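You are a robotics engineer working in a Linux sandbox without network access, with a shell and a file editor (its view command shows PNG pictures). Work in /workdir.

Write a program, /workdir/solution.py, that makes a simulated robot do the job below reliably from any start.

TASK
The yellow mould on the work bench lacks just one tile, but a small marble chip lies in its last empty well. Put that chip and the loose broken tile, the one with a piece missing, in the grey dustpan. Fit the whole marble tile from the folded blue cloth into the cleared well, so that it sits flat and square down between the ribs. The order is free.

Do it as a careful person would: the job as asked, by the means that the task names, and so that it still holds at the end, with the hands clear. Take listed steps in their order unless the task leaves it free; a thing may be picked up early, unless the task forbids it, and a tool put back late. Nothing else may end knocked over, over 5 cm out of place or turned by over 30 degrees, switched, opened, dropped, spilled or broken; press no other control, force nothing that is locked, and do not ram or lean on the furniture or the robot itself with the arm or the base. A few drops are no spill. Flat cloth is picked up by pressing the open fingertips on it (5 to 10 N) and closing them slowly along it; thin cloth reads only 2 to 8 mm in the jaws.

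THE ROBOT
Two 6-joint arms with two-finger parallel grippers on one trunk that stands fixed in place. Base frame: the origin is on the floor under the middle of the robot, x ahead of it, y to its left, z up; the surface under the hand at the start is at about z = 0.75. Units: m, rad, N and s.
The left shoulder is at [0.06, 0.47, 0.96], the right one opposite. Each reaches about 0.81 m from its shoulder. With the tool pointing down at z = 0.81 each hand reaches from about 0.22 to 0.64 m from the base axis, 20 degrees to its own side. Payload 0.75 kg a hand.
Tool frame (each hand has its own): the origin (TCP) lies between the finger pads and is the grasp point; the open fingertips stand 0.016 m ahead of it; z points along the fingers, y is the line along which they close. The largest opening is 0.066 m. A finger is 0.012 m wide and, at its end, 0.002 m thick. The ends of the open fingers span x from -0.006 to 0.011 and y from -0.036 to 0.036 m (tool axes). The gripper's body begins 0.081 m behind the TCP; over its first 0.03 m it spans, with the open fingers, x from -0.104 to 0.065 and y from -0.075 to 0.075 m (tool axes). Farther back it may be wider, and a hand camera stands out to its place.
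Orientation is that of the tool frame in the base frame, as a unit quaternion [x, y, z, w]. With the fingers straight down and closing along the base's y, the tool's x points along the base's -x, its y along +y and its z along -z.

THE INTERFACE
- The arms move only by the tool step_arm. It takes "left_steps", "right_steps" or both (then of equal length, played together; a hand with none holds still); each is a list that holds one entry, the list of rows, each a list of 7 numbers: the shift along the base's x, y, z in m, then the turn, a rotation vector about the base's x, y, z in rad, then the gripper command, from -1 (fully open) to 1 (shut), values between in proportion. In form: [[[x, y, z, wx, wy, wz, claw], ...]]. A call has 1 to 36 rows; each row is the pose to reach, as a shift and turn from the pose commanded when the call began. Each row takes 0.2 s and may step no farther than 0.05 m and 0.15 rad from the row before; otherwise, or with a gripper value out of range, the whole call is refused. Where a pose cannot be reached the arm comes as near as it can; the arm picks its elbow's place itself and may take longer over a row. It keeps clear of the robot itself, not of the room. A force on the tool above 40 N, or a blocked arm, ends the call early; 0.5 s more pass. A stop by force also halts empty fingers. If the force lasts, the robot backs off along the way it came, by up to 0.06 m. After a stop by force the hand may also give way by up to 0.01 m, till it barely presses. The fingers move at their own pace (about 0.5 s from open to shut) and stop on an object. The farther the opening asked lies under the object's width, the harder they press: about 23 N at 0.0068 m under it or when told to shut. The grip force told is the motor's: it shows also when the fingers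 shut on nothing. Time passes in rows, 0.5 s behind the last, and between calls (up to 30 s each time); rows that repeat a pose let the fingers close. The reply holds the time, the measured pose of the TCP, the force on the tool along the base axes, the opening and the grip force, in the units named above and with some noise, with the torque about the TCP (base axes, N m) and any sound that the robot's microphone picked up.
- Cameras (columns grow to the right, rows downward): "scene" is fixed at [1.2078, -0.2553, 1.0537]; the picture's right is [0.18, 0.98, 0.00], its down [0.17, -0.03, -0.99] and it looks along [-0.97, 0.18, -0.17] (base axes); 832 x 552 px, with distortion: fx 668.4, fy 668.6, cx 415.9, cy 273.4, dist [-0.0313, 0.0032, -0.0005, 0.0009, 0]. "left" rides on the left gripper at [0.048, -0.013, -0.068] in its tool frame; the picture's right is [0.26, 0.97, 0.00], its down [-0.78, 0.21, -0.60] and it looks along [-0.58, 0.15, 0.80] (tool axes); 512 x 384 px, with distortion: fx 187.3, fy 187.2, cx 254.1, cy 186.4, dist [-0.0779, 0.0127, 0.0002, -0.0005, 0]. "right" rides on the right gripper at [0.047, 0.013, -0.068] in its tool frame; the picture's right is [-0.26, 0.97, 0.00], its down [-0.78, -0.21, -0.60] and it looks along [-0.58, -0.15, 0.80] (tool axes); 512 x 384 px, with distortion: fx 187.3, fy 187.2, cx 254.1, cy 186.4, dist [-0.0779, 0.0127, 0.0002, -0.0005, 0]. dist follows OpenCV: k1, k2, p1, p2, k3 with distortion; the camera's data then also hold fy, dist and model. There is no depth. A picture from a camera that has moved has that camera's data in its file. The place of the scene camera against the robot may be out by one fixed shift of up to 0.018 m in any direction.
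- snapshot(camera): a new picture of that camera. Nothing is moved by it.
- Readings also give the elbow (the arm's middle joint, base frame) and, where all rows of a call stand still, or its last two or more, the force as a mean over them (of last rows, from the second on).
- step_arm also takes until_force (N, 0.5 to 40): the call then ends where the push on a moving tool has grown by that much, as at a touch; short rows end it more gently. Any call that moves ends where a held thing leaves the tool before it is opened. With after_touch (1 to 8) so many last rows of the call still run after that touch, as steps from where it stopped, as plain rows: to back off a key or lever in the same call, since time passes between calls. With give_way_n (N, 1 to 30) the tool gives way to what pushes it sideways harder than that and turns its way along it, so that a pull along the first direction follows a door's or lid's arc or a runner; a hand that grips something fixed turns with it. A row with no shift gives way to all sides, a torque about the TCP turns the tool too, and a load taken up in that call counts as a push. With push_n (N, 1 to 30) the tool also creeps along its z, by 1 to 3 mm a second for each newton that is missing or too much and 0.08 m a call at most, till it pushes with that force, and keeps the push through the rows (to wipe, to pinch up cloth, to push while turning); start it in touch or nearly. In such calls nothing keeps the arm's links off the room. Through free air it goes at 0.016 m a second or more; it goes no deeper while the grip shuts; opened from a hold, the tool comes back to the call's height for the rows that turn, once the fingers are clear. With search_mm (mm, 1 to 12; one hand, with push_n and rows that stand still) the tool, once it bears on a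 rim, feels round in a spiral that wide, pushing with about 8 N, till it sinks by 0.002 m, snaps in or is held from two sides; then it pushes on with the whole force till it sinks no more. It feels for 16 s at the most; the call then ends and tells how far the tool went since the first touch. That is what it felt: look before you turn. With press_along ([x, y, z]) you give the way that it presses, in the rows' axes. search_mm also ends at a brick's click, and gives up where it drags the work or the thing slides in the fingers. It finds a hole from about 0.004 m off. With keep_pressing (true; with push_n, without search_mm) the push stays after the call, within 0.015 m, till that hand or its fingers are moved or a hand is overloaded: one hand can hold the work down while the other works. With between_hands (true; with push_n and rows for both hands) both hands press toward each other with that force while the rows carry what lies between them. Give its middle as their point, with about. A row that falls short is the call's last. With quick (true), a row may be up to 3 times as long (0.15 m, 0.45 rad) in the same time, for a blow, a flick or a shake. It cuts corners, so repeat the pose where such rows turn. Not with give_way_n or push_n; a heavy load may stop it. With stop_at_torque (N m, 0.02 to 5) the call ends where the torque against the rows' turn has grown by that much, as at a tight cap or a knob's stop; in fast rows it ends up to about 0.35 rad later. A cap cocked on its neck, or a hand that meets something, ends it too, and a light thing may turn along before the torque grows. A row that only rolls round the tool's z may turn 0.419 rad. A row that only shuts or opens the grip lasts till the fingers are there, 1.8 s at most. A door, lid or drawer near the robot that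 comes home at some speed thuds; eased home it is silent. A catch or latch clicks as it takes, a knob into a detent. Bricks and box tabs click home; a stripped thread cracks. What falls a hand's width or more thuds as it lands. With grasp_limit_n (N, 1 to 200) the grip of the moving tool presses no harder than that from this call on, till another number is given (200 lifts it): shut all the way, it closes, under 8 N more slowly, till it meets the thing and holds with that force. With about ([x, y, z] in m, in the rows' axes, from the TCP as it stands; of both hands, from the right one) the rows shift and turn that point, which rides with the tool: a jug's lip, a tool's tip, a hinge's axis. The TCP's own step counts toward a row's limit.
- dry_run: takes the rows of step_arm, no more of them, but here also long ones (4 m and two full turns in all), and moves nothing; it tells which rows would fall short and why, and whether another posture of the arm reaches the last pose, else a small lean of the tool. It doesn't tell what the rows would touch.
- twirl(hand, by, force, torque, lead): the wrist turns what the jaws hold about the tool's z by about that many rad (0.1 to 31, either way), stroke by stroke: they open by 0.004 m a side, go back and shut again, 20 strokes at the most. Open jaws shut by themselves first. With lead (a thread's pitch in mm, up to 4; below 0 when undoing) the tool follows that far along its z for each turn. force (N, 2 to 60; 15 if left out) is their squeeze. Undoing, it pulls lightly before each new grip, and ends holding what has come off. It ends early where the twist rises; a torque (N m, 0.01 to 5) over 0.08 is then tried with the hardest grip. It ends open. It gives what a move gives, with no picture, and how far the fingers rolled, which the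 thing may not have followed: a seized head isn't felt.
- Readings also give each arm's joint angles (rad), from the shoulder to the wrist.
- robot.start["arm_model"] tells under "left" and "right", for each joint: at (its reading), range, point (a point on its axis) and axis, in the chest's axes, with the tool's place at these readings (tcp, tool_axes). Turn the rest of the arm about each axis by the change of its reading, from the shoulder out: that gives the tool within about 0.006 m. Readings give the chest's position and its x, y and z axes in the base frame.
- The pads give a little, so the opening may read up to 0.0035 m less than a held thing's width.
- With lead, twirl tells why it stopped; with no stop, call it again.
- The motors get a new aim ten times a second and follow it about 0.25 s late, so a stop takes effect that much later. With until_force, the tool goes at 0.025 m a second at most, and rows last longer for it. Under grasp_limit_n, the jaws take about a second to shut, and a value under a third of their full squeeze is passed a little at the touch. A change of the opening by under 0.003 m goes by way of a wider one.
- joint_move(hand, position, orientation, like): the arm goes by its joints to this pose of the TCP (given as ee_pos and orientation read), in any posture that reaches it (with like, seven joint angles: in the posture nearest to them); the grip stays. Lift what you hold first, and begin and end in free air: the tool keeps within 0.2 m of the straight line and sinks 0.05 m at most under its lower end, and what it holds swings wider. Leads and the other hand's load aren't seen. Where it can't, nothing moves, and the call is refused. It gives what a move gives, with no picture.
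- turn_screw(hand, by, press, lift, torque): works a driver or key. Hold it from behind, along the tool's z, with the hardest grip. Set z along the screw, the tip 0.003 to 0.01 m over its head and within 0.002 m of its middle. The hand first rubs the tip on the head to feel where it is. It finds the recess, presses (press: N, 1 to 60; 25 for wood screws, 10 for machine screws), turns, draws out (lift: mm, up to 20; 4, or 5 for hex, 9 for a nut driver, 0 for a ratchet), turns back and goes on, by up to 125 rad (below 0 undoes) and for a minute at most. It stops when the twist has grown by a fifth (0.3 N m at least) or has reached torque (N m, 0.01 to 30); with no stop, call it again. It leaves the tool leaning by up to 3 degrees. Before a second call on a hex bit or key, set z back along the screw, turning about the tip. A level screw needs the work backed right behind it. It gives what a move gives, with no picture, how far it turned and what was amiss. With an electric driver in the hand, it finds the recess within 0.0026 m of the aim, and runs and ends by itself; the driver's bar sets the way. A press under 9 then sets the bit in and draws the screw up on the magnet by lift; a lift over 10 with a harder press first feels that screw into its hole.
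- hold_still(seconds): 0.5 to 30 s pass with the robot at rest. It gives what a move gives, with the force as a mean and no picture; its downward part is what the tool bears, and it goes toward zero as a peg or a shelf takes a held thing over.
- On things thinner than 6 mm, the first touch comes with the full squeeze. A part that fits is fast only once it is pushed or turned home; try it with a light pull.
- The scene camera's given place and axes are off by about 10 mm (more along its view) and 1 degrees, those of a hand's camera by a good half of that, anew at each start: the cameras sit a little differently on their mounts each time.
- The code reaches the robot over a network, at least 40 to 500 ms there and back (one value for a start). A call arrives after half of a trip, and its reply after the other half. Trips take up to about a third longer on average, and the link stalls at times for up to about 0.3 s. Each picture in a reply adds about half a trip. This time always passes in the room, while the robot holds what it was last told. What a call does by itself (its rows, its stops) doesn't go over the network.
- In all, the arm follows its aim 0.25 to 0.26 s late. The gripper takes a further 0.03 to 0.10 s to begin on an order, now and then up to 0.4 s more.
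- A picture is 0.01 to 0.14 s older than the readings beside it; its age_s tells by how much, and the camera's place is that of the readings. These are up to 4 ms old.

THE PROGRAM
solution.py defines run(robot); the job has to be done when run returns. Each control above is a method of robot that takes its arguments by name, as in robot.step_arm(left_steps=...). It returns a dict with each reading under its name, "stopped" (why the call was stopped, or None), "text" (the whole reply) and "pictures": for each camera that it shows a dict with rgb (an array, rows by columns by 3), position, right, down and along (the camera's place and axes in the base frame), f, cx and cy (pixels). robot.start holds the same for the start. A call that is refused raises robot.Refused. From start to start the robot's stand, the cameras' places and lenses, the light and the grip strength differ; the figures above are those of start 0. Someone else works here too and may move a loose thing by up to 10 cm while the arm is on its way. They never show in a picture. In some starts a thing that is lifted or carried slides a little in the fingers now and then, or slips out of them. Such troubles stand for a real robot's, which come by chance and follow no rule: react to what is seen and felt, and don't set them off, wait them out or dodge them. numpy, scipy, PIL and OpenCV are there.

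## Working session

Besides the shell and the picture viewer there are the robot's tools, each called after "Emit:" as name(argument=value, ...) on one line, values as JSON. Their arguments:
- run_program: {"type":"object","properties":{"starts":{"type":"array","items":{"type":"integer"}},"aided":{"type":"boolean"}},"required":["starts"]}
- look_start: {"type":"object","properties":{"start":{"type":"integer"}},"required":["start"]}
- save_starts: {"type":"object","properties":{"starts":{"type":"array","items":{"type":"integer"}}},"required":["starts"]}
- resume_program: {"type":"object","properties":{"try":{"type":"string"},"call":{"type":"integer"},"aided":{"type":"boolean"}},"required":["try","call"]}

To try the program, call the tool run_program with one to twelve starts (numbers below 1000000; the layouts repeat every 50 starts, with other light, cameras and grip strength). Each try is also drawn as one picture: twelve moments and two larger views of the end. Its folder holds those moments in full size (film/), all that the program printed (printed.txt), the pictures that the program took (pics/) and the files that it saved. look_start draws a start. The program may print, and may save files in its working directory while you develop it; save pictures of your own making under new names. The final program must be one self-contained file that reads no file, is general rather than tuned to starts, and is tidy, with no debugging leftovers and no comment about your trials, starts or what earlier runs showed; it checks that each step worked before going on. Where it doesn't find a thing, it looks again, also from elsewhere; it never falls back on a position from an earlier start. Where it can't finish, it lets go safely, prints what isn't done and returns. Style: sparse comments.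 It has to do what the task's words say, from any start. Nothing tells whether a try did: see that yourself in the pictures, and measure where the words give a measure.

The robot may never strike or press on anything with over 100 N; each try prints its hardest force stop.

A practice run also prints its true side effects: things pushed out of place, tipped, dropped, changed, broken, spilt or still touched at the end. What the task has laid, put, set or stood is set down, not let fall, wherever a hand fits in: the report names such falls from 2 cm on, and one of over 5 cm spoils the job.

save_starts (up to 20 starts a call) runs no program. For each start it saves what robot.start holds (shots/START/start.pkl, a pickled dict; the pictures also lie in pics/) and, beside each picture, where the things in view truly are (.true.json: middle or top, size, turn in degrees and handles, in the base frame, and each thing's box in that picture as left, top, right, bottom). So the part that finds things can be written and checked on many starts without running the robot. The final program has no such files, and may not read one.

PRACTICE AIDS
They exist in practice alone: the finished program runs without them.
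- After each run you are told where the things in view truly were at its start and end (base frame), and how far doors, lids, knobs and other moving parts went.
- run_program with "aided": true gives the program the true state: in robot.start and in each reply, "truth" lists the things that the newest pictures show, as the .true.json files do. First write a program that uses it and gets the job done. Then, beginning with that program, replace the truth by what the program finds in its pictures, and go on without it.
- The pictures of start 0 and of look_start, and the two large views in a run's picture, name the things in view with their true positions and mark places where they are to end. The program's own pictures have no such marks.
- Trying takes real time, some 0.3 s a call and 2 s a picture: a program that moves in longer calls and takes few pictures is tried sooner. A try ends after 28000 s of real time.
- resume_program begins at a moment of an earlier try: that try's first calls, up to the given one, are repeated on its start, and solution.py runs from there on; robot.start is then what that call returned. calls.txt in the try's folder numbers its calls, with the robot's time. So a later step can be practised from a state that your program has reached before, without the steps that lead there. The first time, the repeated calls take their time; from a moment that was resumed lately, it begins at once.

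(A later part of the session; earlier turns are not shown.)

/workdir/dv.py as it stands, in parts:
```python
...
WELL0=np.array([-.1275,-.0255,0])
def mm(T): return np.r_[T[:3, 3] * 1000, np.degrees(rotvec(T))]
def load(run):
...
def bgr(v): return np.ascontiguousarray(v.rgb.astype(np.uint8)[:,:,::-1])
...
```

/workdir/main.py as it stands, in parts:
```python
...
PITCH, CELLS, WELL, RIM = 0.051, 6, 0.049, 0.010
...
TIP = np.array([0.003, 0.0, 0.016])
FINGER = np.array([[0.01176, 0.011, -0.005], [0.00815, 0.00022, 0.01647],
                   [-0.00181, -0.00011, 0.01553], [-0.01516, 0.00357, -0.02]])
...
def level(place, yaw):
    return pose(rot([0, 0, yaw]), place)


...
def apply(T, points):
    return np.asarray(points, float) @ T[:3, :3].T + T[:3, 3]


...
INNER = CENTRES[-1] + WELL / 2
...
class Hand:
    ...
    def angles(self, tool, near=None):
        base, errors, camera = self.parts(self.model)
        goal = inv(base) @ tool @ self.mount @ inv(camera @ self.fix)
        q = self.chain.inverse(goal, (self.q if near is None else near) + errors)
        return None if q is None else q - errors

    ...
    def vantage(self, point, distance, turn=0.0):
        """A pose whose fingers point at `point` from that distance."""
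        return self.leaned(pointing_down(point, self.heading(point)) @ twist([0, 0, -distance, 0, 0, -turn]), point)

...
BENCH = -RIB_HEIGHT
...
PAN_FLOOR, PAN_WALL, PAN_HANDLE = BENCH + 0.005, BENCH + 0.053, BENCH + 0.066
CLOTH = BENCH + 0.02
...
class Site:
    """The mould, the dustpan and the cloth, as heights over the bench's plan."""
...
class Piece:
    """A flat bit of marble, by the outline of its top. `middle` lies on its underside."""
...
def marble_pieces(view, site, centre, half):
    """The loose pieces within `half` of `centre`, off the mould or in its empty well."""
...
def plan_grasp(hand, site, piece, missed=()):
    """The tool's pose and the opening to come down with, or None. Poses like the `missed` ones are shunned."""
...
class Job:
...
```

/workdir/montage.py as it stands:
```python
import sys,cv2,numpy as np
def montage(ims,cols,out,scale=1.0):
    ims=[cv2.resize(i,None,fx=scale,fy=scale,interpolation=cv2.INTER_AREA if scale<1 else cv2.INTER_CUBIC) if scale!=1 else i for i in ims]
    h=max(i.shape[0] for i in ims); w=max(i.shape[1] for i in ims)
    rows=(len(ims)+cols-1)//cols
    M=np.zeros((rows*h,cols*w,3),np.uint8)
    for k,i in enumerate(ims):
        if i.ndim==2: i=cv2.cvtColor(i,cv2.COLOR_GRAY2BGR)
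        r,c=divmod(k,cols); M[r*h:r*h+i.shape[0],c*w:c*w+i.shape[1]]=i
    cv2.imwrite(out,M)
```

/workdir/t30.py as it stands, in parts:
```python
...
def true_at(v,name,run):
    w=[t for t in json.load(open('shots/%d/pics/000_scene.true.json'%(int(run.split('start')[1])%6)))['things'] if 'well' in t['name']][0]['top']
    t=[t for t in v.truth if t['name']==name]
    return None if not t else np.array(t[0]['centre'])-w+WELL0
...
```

Emit:
run_program(starts=[8,9,10,11,12,13], aided=true)

```text
start 8: the program ran to its end; ended at 213 s after 118 calls; force stops 0; side effects: none; picture: runs/019_start8/film.png
truly, at the start (base frame, m): broken tile middle [0.295, 0.175, 0.753], turned -90.0 degrees; dustpan top [0.42, 0.28, 0.755], turned 0.0 degrees; marble chip middle [0.327, -0.032, 0.755], turned -90.0 degrees; marble tile middle [0.35, -0.41, 0.773], turned -90.0 degrees; first row third well top [0.327, -0.032, 0.753], turned 90.0 degrees; marble tile middle [0.378, -0.134, 0.756], turned -90.0 degrees; marble tile middle [0.327, -0.134, 0.756], turned -90.0 degrees; marble tile middle [0.43, -0.134, 0.756], turned 180.0 degrees; marble tile middle [0.379, -0.083, 0.756], turned 180.0 degrees; marble tile middle [0.327, -0.083, 0.756], turned -90.0 degrees; marble tile middle [0.429, -0.083, 0.756], turned -90.0 degrees; marble tile middle [0.48, -0.134, 0.756], turned 180.0 degrees; marble tile middle [0.481, -0.083, 0.756], turned 90.0 degrees; marble tile middle [0.378, -0.032, 0.756], turned -90.0 degrees; marble tile middle [0.327, 0.121, 0.756], turned 180.0 degrees; marble tile middle [0.429, -0.032, 0.756], turned -90.0 degrees
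truly, at the end (base frame, m): broken tile middle [0.441, 0.294, 0.757], turned -116.0 degrees; dustpan top [0.421, 0.279, 0.755], turned 0.0 degrees; marble chip middle [0.428, 0.232, 0.756], turned -15.0 degrees; marble tile middle [0.329, -0.032, 0.756], turned -90.0 degrees; first row third well top [0.329, -0.032, 0.753], turned 90.0 degrees; folded cleaning cloth middle [0.35, -0.44, 0.76], turned -90.0 degrees; dustpan middle [0.383, 0.279, 0.782], turned 0.0 degrees; kitchen scale tare button middle [0.534, -0.305, 0.769], slid to -0.0 (shut 0.0, open 0.002); marble tile middle [0.329, -0.134, 0.756], turned -90.0 degrees; marble tile middle [0.379, -0.134, 0.756], turned -90.0 degrees; marble tile middle [0.431, -0.134, 0.756], turned 180.0 degrees; marble tile middle [0.329, 0.121, 0.756], turned 180.0 degrees; marble tile middle [0.38, 0.121, 0.756], turned 90.0 degrees; marble tile middle [0.431, 0.121, 0.756], turned 0.0 degrees; marble tile middle [0.481, -0.134, 0.756], turned 180.0 degrees; marble tile middle [0.329, -0.083, 0.756], turned -90.0 degrees
truly, parts that move: kitchen scale tare button slides from 0 (shut) to 2 (open) mm: -0 at the start, -0 to -0 on the way, -0 at the end
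[7] locate broken tile [-164.   185.4   -8. ] 1399 False tilt [0. 0.]
[8] pick broken tile w 46.9
[11] locate broken tile [-15.8 306.7  -3. ] 1599 False tilt [0. 0.]
[13] locate chip [-127.7  -25.2   -5. ] 53 False tilt [0. 0.]
[15] pick chip w 7.1
[18] locate chip [-28.  239.2  -3. ] 56 False tilt [0. 0.]
[26] locate tile [-103.2 -402.7   12. ] 2308 False tilt [0. 0.]
[27] pick tile w 46.9
[28] find [-1.1 -0.6 11.5] yaw 0.2 tilt [-2.3  0. ]
[29] find [-0.6 -0.5 13. ] yaw 0.2 tilt [-2.5 -0.2]
[30] find [-1.   0.2  3.6] yaw -0.2 tilt [ 7.2 -0. ]
[32] nudge done
[33] find [0.6 0.2 0.8] yaw 0.0 tilt [0.6 0.1]

start 9: the program ran to its end; ended at 232 s after 123 calls; force stops 0; side effects: none; picture: runs/019_start9/film.png
truly, at the start (base frame, m): broken tile middle [0.395, 0.175, 0.753], turned -90.0 degrees; dustpan top [0.52, 0.28, 0.755], turned 0.0 degrees; marble chip middle [0.427, -0.032, 0.755], turned -90.0 degrees; marble tile middle [0.45, -0.41, 0.773], turned -90.0 degrees; first row third well top [0.427, -0.032, 0.753], turned 90.0 degrees; marble tile middle [0.427, -0.134, 0.756], turned -90.0 degrees; marble tile middle [0.427, 0.121, 0.756], turned 180.0 degrees; marble tile middle [0.427, -0.083, 0.756], turned -90.0 degrees; marble tile middle [0.427, 0.07, 0.756], turned 90.0 degrees; marble tile middle [0.478, -0.134, 0.756], turned -90.0 degrees; marble tile middle [0.428, 0.019, 0.756], turned -90.0 degrees; marble tile middle [0.478, 0.121, 0.756], turned 90.0 degrees; marble tile middle [0.479, -0.083, 0.756], turned 180.0 degrees; marble tile middle [0.479, 0.07, 0.756], turned 90.0 degrees; marble tile middle [0.478, -0.032, 0.756], turned -90.0 degrees; marble tile middle [0.478, 0.019, 0.756], turned 180.0 degrees
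truly, at the end (base frame, m): broken tile middle [0.541, 0.293, 0.757], turned -109.0 degrees; dustpan top [0.52, 0.28, 0.755], turned 0.0 degrees; marble chip middle [0.523, 0.232, 0.756], turned -14.0 degrees; marble tile middle [0.429, -0.033, 0.756], turned 0.0 degrees; first row third well top [0.428, -0.033, 0.753], turned 90.0 degrees; folded cleaning cloth middle [0.45, -0.441, 0.76], turned -90.0 degrees; dustpan middle [0.482, 0.28, 0.782], turned 0.0 degrees; marble tile middle [0.428, -0.134, 0.756], turned -90.0 degrees; marble tile middle [0.428, 0.121, 0.756], turned -180.0 degrees; marble tile middle [0.479, -0.134, 0.756], turned -90.0 degrees; marble tile middle [0.479, 0.121, 0.756], turned 90.0 degrees; marble tile middle [0.428, -0.083, 0.756], turned -90.0 degrees; kitchen scale tare button middle [0.634, -0.305, 0.769], slid to -0.0 (shut 0.0, open 0.002); marble tile middle [0.428, 0.07, 0.756], turned 90.0 degrees; marble tile middle [0.53, -0.134, 0.756], turned -180.0 degrees; marble tile middle [0.53, 0.12, 0.756], turned 0.0 degrees
truly, parts that move: kitchen scale tare button slides from 0 (shut) to 2 (open) mm: -0 at the start, -0 to -0 on the way, -0 at the end
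[7] locate broken tile [-163.8  185.5   -8. ] 1473 False tilt [0. 0.]
[8] pick broken tile w 47.0
[11] locate broken tile [-17.2 305.2  -3. ] 1612 False tilt [0. 0.]
[13] locate chip [-127.4  -25.5   -5. ] 70 False tilt [0. 0.]
[15] pick chip w 6.4
[18] locate chip [-33.2 239.2  -3. ] 60 False tilt [0. 0.]
[26] locate tile [-104.8 -402.7   12. ] 2341 False tilt [0. 0.]
[27] pick tile w 46.8
[28] find [-1.2 -0.8 14.1] yaw 0.3 tilt [-0.  -7.6]
[29] find [-0.7 -1.5 12.3] yaw 0.3 tilt [ 0.4 -7.3]
[30] find [-0.8 -0.1  3.9] yaw -0.8 tilt [6.4 0.2]
[32] nudge done
[33] find [ 0.6 -0.1  1.2] yaw 0.1 tilt [-0.2  0.2]

start 10: the program ran to its end; ended at 192 s after 104 calls; force stops 0; side effects: none; picture: runs/019_start10/film.png
truly, at the start (base frame, m): broken tile middle [0.345, 0.125, 0.753], turned -90.0 degrees; dustpan top [0.47, 0.23, 0.755], turned 0.0 degrees; marble chip middle [0.377, -0.082, 0.755], turned -90.0 degrees; marble tile middle [0.4, -0.46, 0.773], turned -90.0 degrees; first row third well top [0.377, -0.082, 0.753], turned 90.0 degrees; marble tile middle [0.377, -0.184, 0.756], turned -90.0 degrees; marble tile middle [0.428, -0.184, 0.756], turned -90.0 degrees; marble tile middle [0.377, -0.133, 0.756], turned -90.0 degrees; marble tile middle [0.428, -0.133, 0.756], turned 180.0 degrees; marble tile middle [0.48, -0.184, 0.756], turned 180.0 degrees; marble tile middle [0.479, -0.133, 0.756], turned -90.0 degrees; marble tile middle [0.428, -0.082, 0.756], turned -90.0 degrees; marble tile middle [0.377, 0.071, 0.756], turned 180.0 degrees; marble tile middle [0.479, -0.082, 0.756], turned -90.0 degrees; marble tile middle [0.53, -0.184, 0.756], turned 180.0 degrees; marble tile middle [0.377, -0.031, 0.756], turned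 -90.0 degrees
truly, at the end (base frame, m): broken tile middle [0.488, 0.246, 0.757], turned -118.0 degrees; dustpan top [0.471, 0.23, 0.755], turned 0.0 degrees; marble chip middle [0.478, 0.183, 0.756], turned -16.0 degrees; marble tile middle [0.377, -0.082, 0.756], turned -90.0 degrees; first row third well top [0.377, -0.082, 0.753], turned 90.0 degrees; folded cleaning cloth middle [0.4, -0.491, 0.76], turned -90.0 degrees; marble tile middle [0.377, -0.184, 0.756], turned -90.0 degrees; dustpan middle [0.433, 0.23, 0.782], turned 0.0 degrees; marble tile middle [0.428, -0.184, 0.756], turned -90.0 degrees; marble tile middle [0.48, -0.184, 0.756], turned 180.0 degrees; marble tile middle [0.377, -0.133, 0.756], turned -90.0 degrees; kitchen scale tare button middle [0.584, -0.355, 0.769], slid to -0.0 (shut 0.0, open 0.002); marble tile middle [0.428, -0.133, 0.756], turned 180.0 degrees; marble tile middle [0.53, -0.184, 0.756], turned 180.0 degrees; marble tile middle [0.479, -0.133, 0.756], turned -90.0 degrees; marble tile middle [0.428, -0.082, 0.756], turned -90.0 degrees
truly, parts that move: kitchen scale tare button slides from 0 (shut) to 2 (open) mm: -0 at the start, -0 to -0 on the way, -0 at the end
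[7] locate broken tile [-163.7  185.4   -8. ] 1455 False tilt [0. 0.]
[8] pick broken tile w 46.7
[11] locate broken tile [-18.5 308.6  -3. ] 1642 False tilt [0. 0.]
[13] locate chip [-127.5  -25.1   -5. ] 63 False tilt [0. 0.]
[14] pick chip w 6.7
[17] locate chip [-28.4 239.5  -3. ] 62 False tilt [0. 0.]
[25] locate tile [-104.  -403.3   12. ] 2350 False tilt [0. 0.]
[26] pick tile w 46.7
[27] find [-1.1  0.4 15.7] yaw 0.4 tilt [ 0.  -0.1]
[28] find [ 0.9  0.7 11.6] yaw 0.0 tilt [-0.2 -0.3]
[29] find [-0.1 -0.1  0.7] yaw -0.1 tilt [ 0.3 -0.1]

start 11: the program ran to its end; ended at 263 s after 123 calls; force stops 0; side effects: none; picture: runs/019_start11/film.png
truly, at the start (base frame, m): broken tile middle [0.345, 0.175, 0.753], turned -90.0 degrees; dustpan top [0.47, 0.28, 0.755], turned 0.0 degrees; marble chip middle [0.377, -0.032, 0.755], turned -90.0 degrees; marble tile middle [0.4, -0.41, 0.773], turned -90.0 degrees; first row third well top [0.377, -0.032, 0.753], turned 90.0 degrees; marble tile middle [0.377, -0.134, 0.756], turned -90.0 degrees; marble tile middle [0.377, -0.083, 0.756], turned -90.0 degrees; marble tile middle [0.428, -0.134, 0.756], turned -90.0 degrees; marble tile middle [0.429, -0.083, 0.756], turned -180.0 degrees; marble tile middle [0.428, -0.032, 0.756], turned -90.0 degrees; marble tile middle [0.48, -0.134, 0.756], turned 180.0 degrees; marble tile middle [0.479, -0.083, 0.756], turned -90.0 degrees; marble tile middle [0.377, 0.019, 0.756], turned -90.0 degrees; marble tile middle [0.479, -0.032, 0.756], turned -90.0 degrees; marble tile middle [0.428, 0.019, 0.756], turned 180.0 degrees; marble tile middle [0.377, 0.121, 0.756], turned 180.0 degrees
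truly, at the end (base frame, m): broken tile middle [0.489, 0.299, 0.757], turned -112.0 degrees; dustpan top [0.47, 0.28, 0.755], turned 0.0 degrees; marble chip middle [0.479, 0.23, 0.756], turned -15.0 degrees; marble tile middle [0.377, -0.032, 0.756], turned -90.0 degrees; first row third well top [0.377, -0.032, 0.753], turned 90.0 degrees; folded cleaning cloth middle [0.4, -0.44, 0.76], turned -90.0 degrees; dustpan middle [0.432, 0.28, 0.782], turned 0.0 degrees; marble tile middle [0.377, -0.134, 0.756], turned -90.0 degrees; marble tile middle [0.428, -0.134, 0.756], turned -90.0 degrees; kitchen scale tare button middle [0.584, -0.305, 0.769], slid to -0.0 (shut 0.0, open 0.002); marble tile middle [0.377, 0.121, 0.756], turned 180.0 degrees; marble tile middle [0.428, 0.121, 0.756], turned 90.0 degrees; marble tile middle [0.48, -0.134, 0.756], turned 180.0 degrees; marble tile middle [0.377, -0.083, 0.756], turned -90.0 degrees; marble tile middle [0.48, 0.121, 0.756], turned 0.0 degrees; marble tile middle [0.429, -0.083, 0.756], turned 180.0 degrees
truly, parts that move: kitchen scale tare button slides from 0 (shut) to 2 (open) mm: -0 at the start, -0 to -0 on the way, -0 at the end
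[7] locate broken tile [-163.8  185.7   -8. ] 1451 False tilt [0. 0.]
[8] pick broken tile w 46.7
[11] locate broken tile [-18.3 311.1  -3. ] 1596 False tilt [0. 0.]
[13] locate chip [-127.6  -25.4   -5. ] 61 False tilt [0. 0.]
[16] pick chip w 6.2
[19] locate chip [-26.5 236.9  -3. ] 61 False tilt [0. 0.]
[27] locate tile [-104.3 -402.9   12. ] 2367 False tilt [0. 0.]
[28] pick tile w 46.7
[29] find [ 0.9 -0.9 16.1] yaw -0.1 tilt [0.1 0.2]
[30] find [ 0.6 -1.2 11.7] yaw -0.0 tilt [-0.1  0.1]
[31] find [-0.2 -0.1  3.1] yaw -0.0 tilt [-0.   6.1]
[33] nudge done
[34] find [-0.1  0.6  0.7] yaw 0.1 tilt [-0.2 -0. ]

start 12: the program ran to its end; ended at 287 s after 148 calls; force stops 0; side effects: none; picture: runs/019_start12/film.png
truly, at the start (base frame, m): broken tile middle [0.395, 0.125, 0.753], turned -90.0 degrees; dustpan top [0.52, 0.23, 0.755], turned 0.0 degrees; marble chip middle [0.427, -0.082, 0.755], turned -90.0 degrees; marble tile middle [0.45, -0.46, 0.773], turned -90.0 degrees; first row third well top [0.427, -0.082, 0.753], turned 90.0 degrees; marble tile middle [0.427, -0.184, 0.756], turned -90.0 degrees; marble tile middle [0.478, -0.184, 0.756], turned -90.0 degrees; marble tile middle [0.53, -0.184, 0.756], turned 180.0 degrees; marble tile middle [0.427, -0.133, 0.756], turned -90.0 degrees; marble tile middle [0.478, -0.133, 0.756], turned 180.0 degrees; marble tile middle [0.529, -0.133, 0.756], turned -90.0 degrees; marble tile middle [0.58, -0.184, 0.756], turned 180.0 degrees; marble tile middle [0.427, 0.071, 0.756], turned 180.0 degrees; marble tile middle [0.427, 0.02, 0.756], turned 90.0 degrees; marble tile middle [0.478, -0.082, 0.756], turned -90.0 degrees; kitchen scale tare button middle [0.634, -0.355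, 0.769], slid to -0.0 (shut 0.0, open 0.002)
truly, at the end (base frame, m): broken tile middle [0.516, 0.266, 0.757], turned -5.0 degrees; dustpan top [0.52, 0.23, 0.755], turned 0.0 degrees; marble chip middle [0.52, 0.185, 0.756], turned -77.0 degrees; marble tile middle [0.427, -0.082, 0.756], turned -90.0 degrees; first row third well top [0.428, -0.082, 0.753], turned 90.0 degrees; folded cleaning cloth middle [0.45, -0.491, 0.76], turned -90.0 degrees; marble tile middle [0.428, -0.184, 0.756], turned -90.0 degrees; marble tile middle [0.479, -0.184, 0.756], turned -90.0 degrees; dustpan middle [0.482, 0.23, 0.782], turned 0.0 degrees; marble tile middle [0.428, -0.133, 0.756], turned -90.0 degrees; marble tile middle [0.53, -0.184, 0.756], turned 180.0 degrees; marble tile middle [0.479, -0.133, 0.756], turned 180.0 degrees; kitchen scale tare button middle [0.634, -0.355, 0.769], slid to -0.0 (shut 0.0, open 0.002); marble tile middle [0.53, -0.133, 0.756], turned -90.0 degrees; marble tile middle [0.581, -0.184, 0.756], turned 180.0 degrees; marble tile middle [0.479, -0.082, 0.756], turned -90.0 degrees
truly, parts that move: kitchen scale tare button slides from 0 (shut) to 2 (open) mm: -0 at the start, -0 to -0 on the way, -0 at the end
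[7] locate broken tile [-164.   185.7   -8. ] 1438 False tilt [0. 0.]
[9] pick broken tile w 46.9
broken tile: the left arm stopped: stopped in row 10 (left hand): the held thing left the tool; the commanded pose is now the measured one
   at [-172.5  154.2   71.9] w 0.0
[11] locate broken tile [-200.6  171.6   -8. ] 1459 False tilt [0. 0.]
broken tile: the broken tile is no longer where it was
   at [-209.2  166.2   17.7] w 65.8
[14] locate broken tile [-156.7  229.    -8. ] 1486 False tilt [0. 0.]
broken tile: the left arm stopped: stopped in row 5 (left hand): the held thing left the tool; the commanded pose is now the measured one
   at [-159.7  229.    28.3] w 0.0
[17] locate broken tile [-167.6  218.3   -8. ] 1418 False tilt [0. 0.]
[18] pick broken tile w 28.6
[21] locate broken tile [-42.6 318.9  -3. ] 1582 False tilt [0. 0.]
[23] locate chip [-127.3  -25.2   -5. ] 58 False tilt [0. 0.]
[25] pick chip w 11.6
[28] locate chip [-35.7 242.7  -3. ] 57 False tilt [0. 0.]
[36] locate tile [-104.7 -403.5   12. ] 2332 False tilt [0. 0.]
[38] find [  22.4 -377.3   18.3] yaw -0.0 tilt [-0.  -0.1]
[38] find [  22.4 -377.3   18.3] yaw -0.0 tilt [-0.  -0.1]
[38] pick tile w 46.9
[39] find [ 0.4  0.6 16.4] yaw -0.1 tilt [-0.1 -0.5]
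[40] find [-0.4 -0.3 11.7] yaw -0.2 tilt [-0.3 -0.2]
[41] find [-0.3 -0.1  1.1] yaw 0.2 tilt [-0.1  0.2]

start 13: the program ran to its end; ended at 233 s after 120 calls; force stops 0; side effects: none; picture: runs/019_start13/film.png
truly, at the start (base frame, m): broken tile middle [0.295, 0.225, 0.753], turned -90.0 degrees; dustpan top [0.42, 0.33, 0.755], turned 0.0 degrees; marble chip middle [0.327, 0.018, 0.755], turned -90.0 degrees; marble tile middle [0.35, -0.36, 0.773], turned -90.0 degrees; first row third well top [0.327, 0.018, 0.753], turned 90.0 degrees; marble tile middle [0.327, -0.084, 0.756], turned -90.0 degrees; marble tile middle [0.378, -0.084, 0.756], turned -90.0 degrees; marble tile middle [0.327, -0.033, 0.756], turned -90.0 degrees; marble tile middle [0.379, -0.033, 0.756], turned -180.0 degrees; marble tile middle [0.43, -0.084, 0.756], turned 180.0 degrees; marble tile middle [0.429, -0.033, 0.756], turned -90.0 degrees; marble tile middle [0.378, 0.018, 0.756], turned -90.0 degrees; marble tile middle [0.481, -0.084, 0.756], turned 180.0 degrees; marble tile middle [0.429, 0.018, 0.756], turned -90.0 degrees; marble tile middle [0.481, -0.033, 0.756], turned 90.0 degrees; marble tile middle [0.327, 0.069, 0.756], turned -90.0 degrees
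truly, at the end (base frame, m): broken tile middle [0.438, 0.351, 0.757], turned -108.0 degrees; dustpan top [0.42, 0.33, 0.755], turned 0.0 degrees; marble chip middle [0.429, 0.281, 0.756], turned -10.0 degrees; marble tile middle [0.328, 0.017, 0.756], turned -90.0 degrees; first row third well top [0.328, 0.018, 0.753], turned 90.0 degrees; folded cleaning cloth middle [0.35, -0.39, 0.76], turned -90.0 degrees; dustpan middle [0.382, 0.33, 0.782], turned 0.0 degrees; marble tile middle [0.328, 0.171, 0.756], turned 180.0 degrees; marble tile middle [0.379, 0.171, 0.756], turned 90.0 degrees; kitchen scale tare button middle [0.534, -0.255, 0.769], slid to -0.0 (shut 0.0, open 0.002); marble tile middle [0.43, 0.171, 0.756], turned 0.0 degrees; marble tile middle [0.481, 0.171, 0.756], turned -180.0 degrees; marble tile middle [0.328, 0.12, 0.756], turned 90.0 degrees; marble tile middle [0.379, 0.12, 0.756], turned 90.0 degrees; marble tile middle [0.43, 0.12, 0.756], turned -180.0 degrees; mosaic sample board middle [0.595, -0.405, 0.756], turned -90.0 degrees
truly, parts that move: kitchen scale tare button slides from 0 (shut) to 2 (open) mm: -0 at the start, -0 to -0 on the way, -0 at the end
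[7] locate broken tile [-163.9  185.5   -8. ] 1460 False tilt [0. 0.]
[9] pick broken tile w 46.6
[12] locate broken tile [-20.4 313.7  -3. ] 1602 False tilt [0. 0.]
[14] locate chip [-127.7  -25.1   -5. ] 60 False tilt [0. 0.]
[15] pick chip w 7.0
[18] locate chip [-26.3 238.4  -3. ] 58 False tilt [0. 0.]
[26] locate tile [-105.4 -403.1   12. ] 2314 False tilt [0. 0.]
[27] pick tile w 46.6
[28] find [-1.1 -2.1 15.3] yaw 0.1 tilt [-0.3  0.1]
[29] find [-0.5 -0.7 11.3] yaw -0.3 tilt [-0.2  0.1]
[30] find [-0.1 -0.5  3.5] yaw -0.1 tilt [ 6.7 -0. ]
[32] nudge done
[33] find [ 0.5 -0.4  0.6] yaw -0.1 tilt [-0.1 -0.1]
```

```bash
cd /workdir && cat > t34.py <<'E'
from dv import *
from t30 import true_at
V=load('019_start12')
for k in range(7,26):
    v=V[k]; T=true_at(v,'broken tile' if k<22 else 'marble chip','019_start12')
    print(k,apply(v.tool,TIP)*1000,mm(v.tool)[3:],'true',None if T is None else T*1000,[ (t['yaw'],t['tilt']) for t in v.truth if t['name']==('broken tile' if k<22 else 'marble chip')])
montage([bgr(V[k]) for k in (9,11,12,14,15,17,18,19,23,24,25,26)],4,'tmp/a.png',0.85)
E
python3 t34.py
```

```text
7 [-164.8  184.7  101. ] [ 69.6 165.9  -0.1] true [-159.5  181.5    0. ] [(-90.0, 0)]
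8 [-171.2  179.    18.8] [  -0.3 -180.     0.4] true [-159.5  181.5    0. ] [(-90.0, 0)]
9 [-169.8  182.2   18.7] [   0.3 -180.     0.4] true [-159.5  181.5    0. ] [(-90.0, 0)]
10 [-14.5 295.  164.2] [ 39.  170.2  -2. ] true [-194.5  168.5    0. ] [(-76.0, 0)]
11 [-171.3  153.4  109. ] [ 74.2 163.7  -0.1] true [-194.5  168.5    0. ] [(-76.0, 0)]
12 [-209.2  166.2   17.7] [   9.3 -179.7   -0.1] true [-161.5  212.5    0. ] [(-76.0, 0)]
13 [-15.2 298.  164.3] [ 38.5 170.3  -2. ] true [-151.5  225.5    0. ] [(-76.0, 0)]
14 [-201.   169.6  101.3] [ 76.5 162.7  -0.3] true [-151.5  225.5    0. ] [(-76.0, 0)]
15 [-156.9  226.5   19.9] [-46.9 143.3  12.3] true [-151.5  225.5    0. ] [(-76.0, 0)]
16 [-16.9 296.3 164.9] [ 39.2 170.2  -2.1] true [-162.5  215.5    0. ] [(-76.0, 0)]
17 [-160.2  227.5  112.8] [ 63.8 168.2  -0.4] true [-162.5  215.5    0. ] [(-76.0, 0)]
18 [-170.3  200.8   17.8] [127.5 126.8   0.2] true [-162.5  215.5    0. ] [(-76.0, 0)]
19 [-26.  308.4   9.1] [ 39.1 175.5   0.1] true [-38.5 321.5  16. ] [(-6.0, 1)]
20 [-12.7 297.2 167.9] [ 38.8 169.9  -1.6] true [-38.5 322.5   4. ] [(-5.0, 0)]
21 [-24.7 307.6 105.6] [ 39.  175.6   0.1] true [-38.5 322.5   4. ] [(-5.0, 0)]
22 [-14.1 296.  168.1] [ 39.5 170.1  -2. ] true [-127.5  -25.5    2. ] [(-90.0, 0)]
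23 [-150.9    9.4   99.2] [ 76.2 142.  -14. ] true [-127.5  -25.5    2. ] [(-90.0, 0)]
24 [-123.6  -28.5   25.1] [ 37.3 139.7 -12.1] true [-127.5  -25.5    2. ] [(-90.0, 0)]
25 [-123.3  -28.3   26.6] [ 49.3 139.4 -15.2] true [-127.5  -25.5    2. ] [(-90.0, 0)]
```

View /workdir/tmp/a.png

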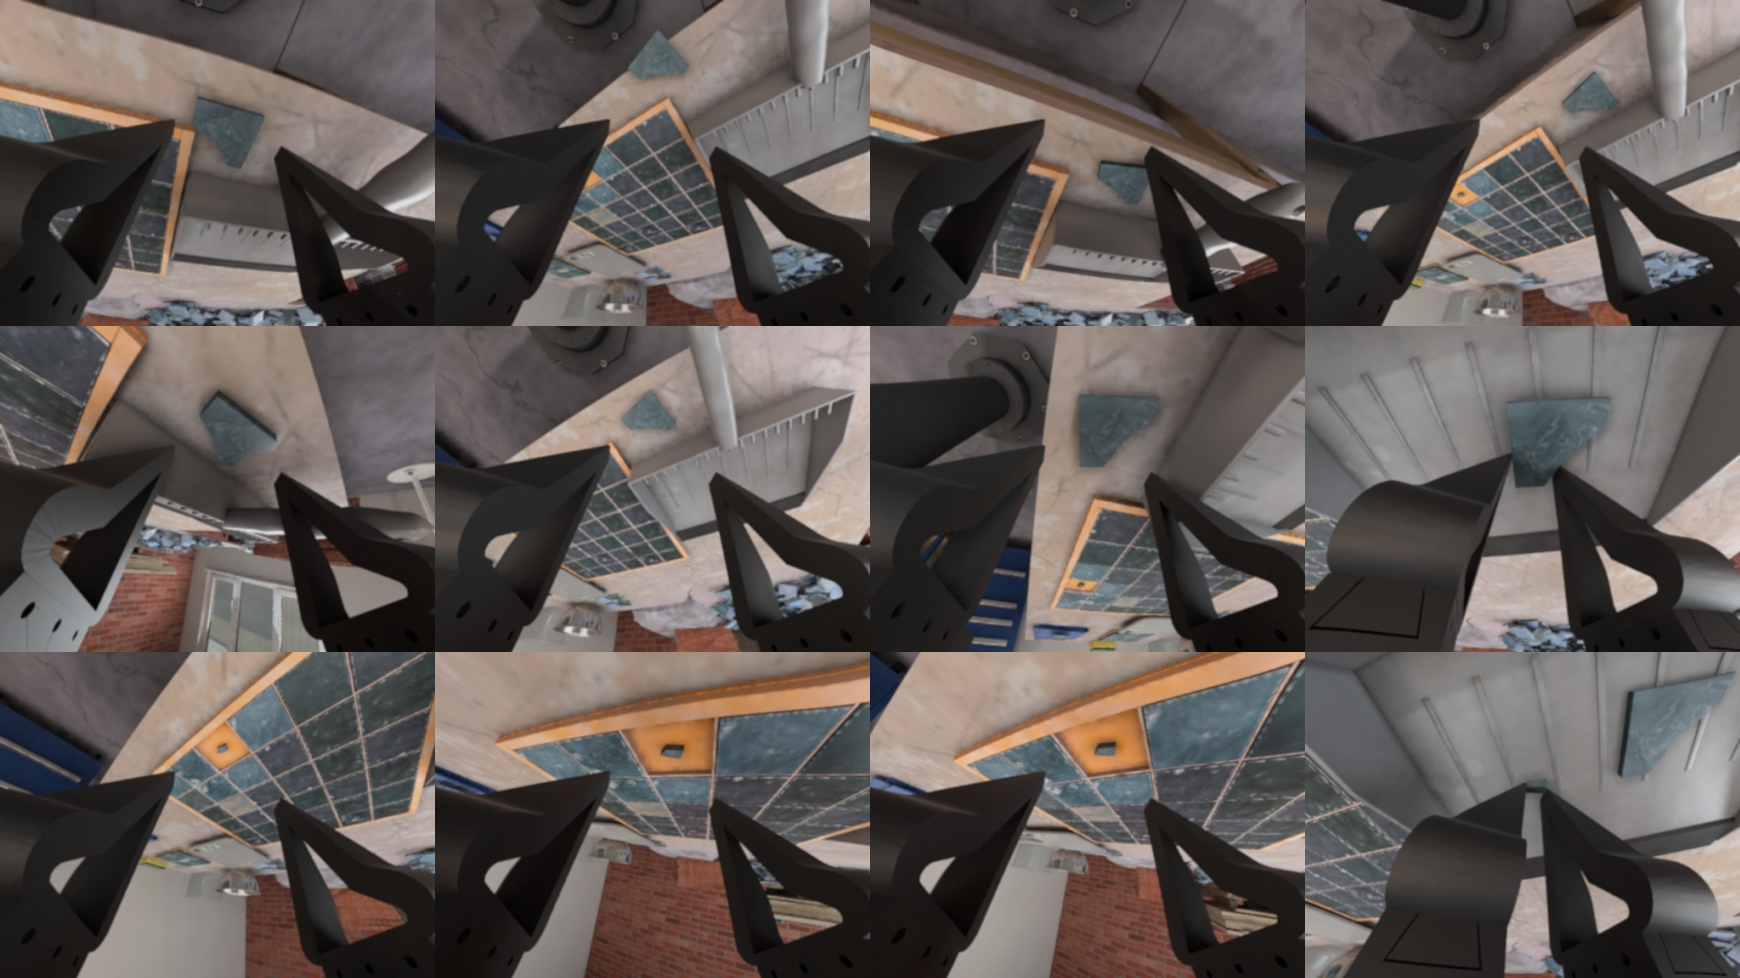

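```bash
cd /workdir && cat > stub.py <<'E'
from dv import *
class Stub:
    Refused=KeyError
    def __init__(s,n):
        s.start=pickle.load(open(f'shots/{n}/start.pkl','rb'))
        s.well=[t for t in json.load(open(f'shots/{n}/pics/000_scene.true.json'))['things'] if 'well' in t['name']][0]['top']
    def joint_move(s,**k): return s.start
def job_at(n):
    r=Stub(n); j=Job(r); j.site=Site(WELL0); j.site.pan=level([-.035,.287,PAN_FLOOR],0)
    j.site.cloth=(level([-.105,-.432,CLOTH],0),np.array([.152,.152]))
    for h in (j.left,j.right):
        h.model[:3]=WELL0-[r.well[0],r.well[1],0.758]
        h.q=h.angles(h.vantage(np.array([-.13,.19*h.sign,0]),.1))
    return j
E
cat > t35.py <<'E'
from stub import *
from multiprocessing import Pool
V=load('019_start12'); site=Site(WELL0); site.pan=level([-.035,.287,PAN_FLOOR],0)
P=[p for p in marble_pieces(V[9],site,(-.164,.185),.06) if p.kind=='broken tile'][0]
def row(a):
    n,x=a; j=job_at(n); s=''
    for y in np.arange(0.09,0.291,0.01):
        p=Piece(P.outline+[x-P.middle[0],y-P.middle[1],0])
        o=p.outline
        inside_pan=(o[:,0]>-.116)&(o[:,1]>.166)
        if (np.abs(o[:,:2]).max(1)<INNER+RIM-.001).any() or inside_pan.any() or np.hypot(x+.164,y-.185)>.1: s+='   .'; continue
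        g=plan_grasp(j.left,j.site,p)
        if g is None: s+='   X'; continue
        T=g[0]; s+=' %d%s%s'%(np.degrees(np.arccos(-T[2,2]))/5,'W' if g[1]>.055 else 'n','^' if apply(T,FINGER)[:,2].min()>BENCH+.0015 else ' ')
    return '%d %4d'%(n,x*1000)+s
if __name__=='__main__':
    with Pool(8) as pool:
        for s in pool.map(row,[(n,x) for n in (0,1) for x in np.arange(-.2,-.135,.008)]): print(s)
E
nproc; time python3 t35.py
```

```text
2
0 -200   . 0W  0W  0W  0W  0W  0W  0W  0W  0W  0W  0W  0W  0W  0n  0n  0n  2n  3n    .   .
0 -192 0W  0W  0W  0W  0W  0W  0W  0W  0W  0W  0W  0W  0W  0W  0n  0n  0n  2n  3n    X   .
0 -184   .   .   .   .   .   .   . 0W  0W  0W  0W  0W  0W  0W  0n  0n  0n  2n  3n    X   .
0 -176   .   .   .   .   .   .   .   . 0W  0W  0W  0W  0n  0n  0n  0n  0n  2n  3n    X   .
0 -167   .   .   .   .   .   .   .   .   . 0W  0W  0W  0n  0n  0n  0n  0n  2n  3n    X   .
0 -159   .   .   .   .   .   .   .   .   .   . 0W  0W  2W  2n  2n  2n  2n  4n    X   X   .
0 -151   .   .   .   .   .   .   .   .   .   . 4n  0W^ 2W  4n  4n  4n  4n  5n    X   X   .
0 -143   .   .   .   .   .   .   .   .   .   .   .   .   .   .   .   .   .   .   .   .   .
0 -135   .   .   .   .   .   .   .   .   .   .   .   .   .   .   .   .   .   .   .   .   .
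1 -200   . 0W  0W  0W  0W  0W  0W  0W  0W  0W  0W  0W  0W  0W  0n  0n  0n  2n  3n    .   .
1 -192 0W  0W  0W  0W  0W  0W  0W  0W  0W  0W  0W  0W  0W  0W  0n  0n  0n  2n  3n    X   .
1 -184   .   .   .   .   .   .   . 0W  0W  0W  0W  0W  0W  0W  0n  0n  0n  2n  3n    X   .
1 -176   .   .   .   .   .   .   .   . 0W  0W  0W  0W  0n  0n  0n  0n  0n  2n  3n    X   .
1 -167   .   .   .   .   .   .   .   .   . 0W  0W  0W  0n  0n  0n  0n  0n  2n  3n    X   .
1 -159   .   .   .   .   .   .   .   .   .   . 0W  0W  2W  2n  2n  2n  2n  4n    X   X   .
1 -151   .   .   .   .   .   .   .   .   .   . 4n  0W^ 2W  4n  4n  4n  4n  5n    X   X   .
1 -143   .   .   .   .   .   .   .   .   .   .   .   .   .   .   .   .   .   .   .   .   .
1 -135   .   .   .   .   .   .   .   .   .   .   .   .   .   .   .   .   .   .   .   .   .
real	7m4.228s
user	13m6.259s
sys	0m0.624s
```

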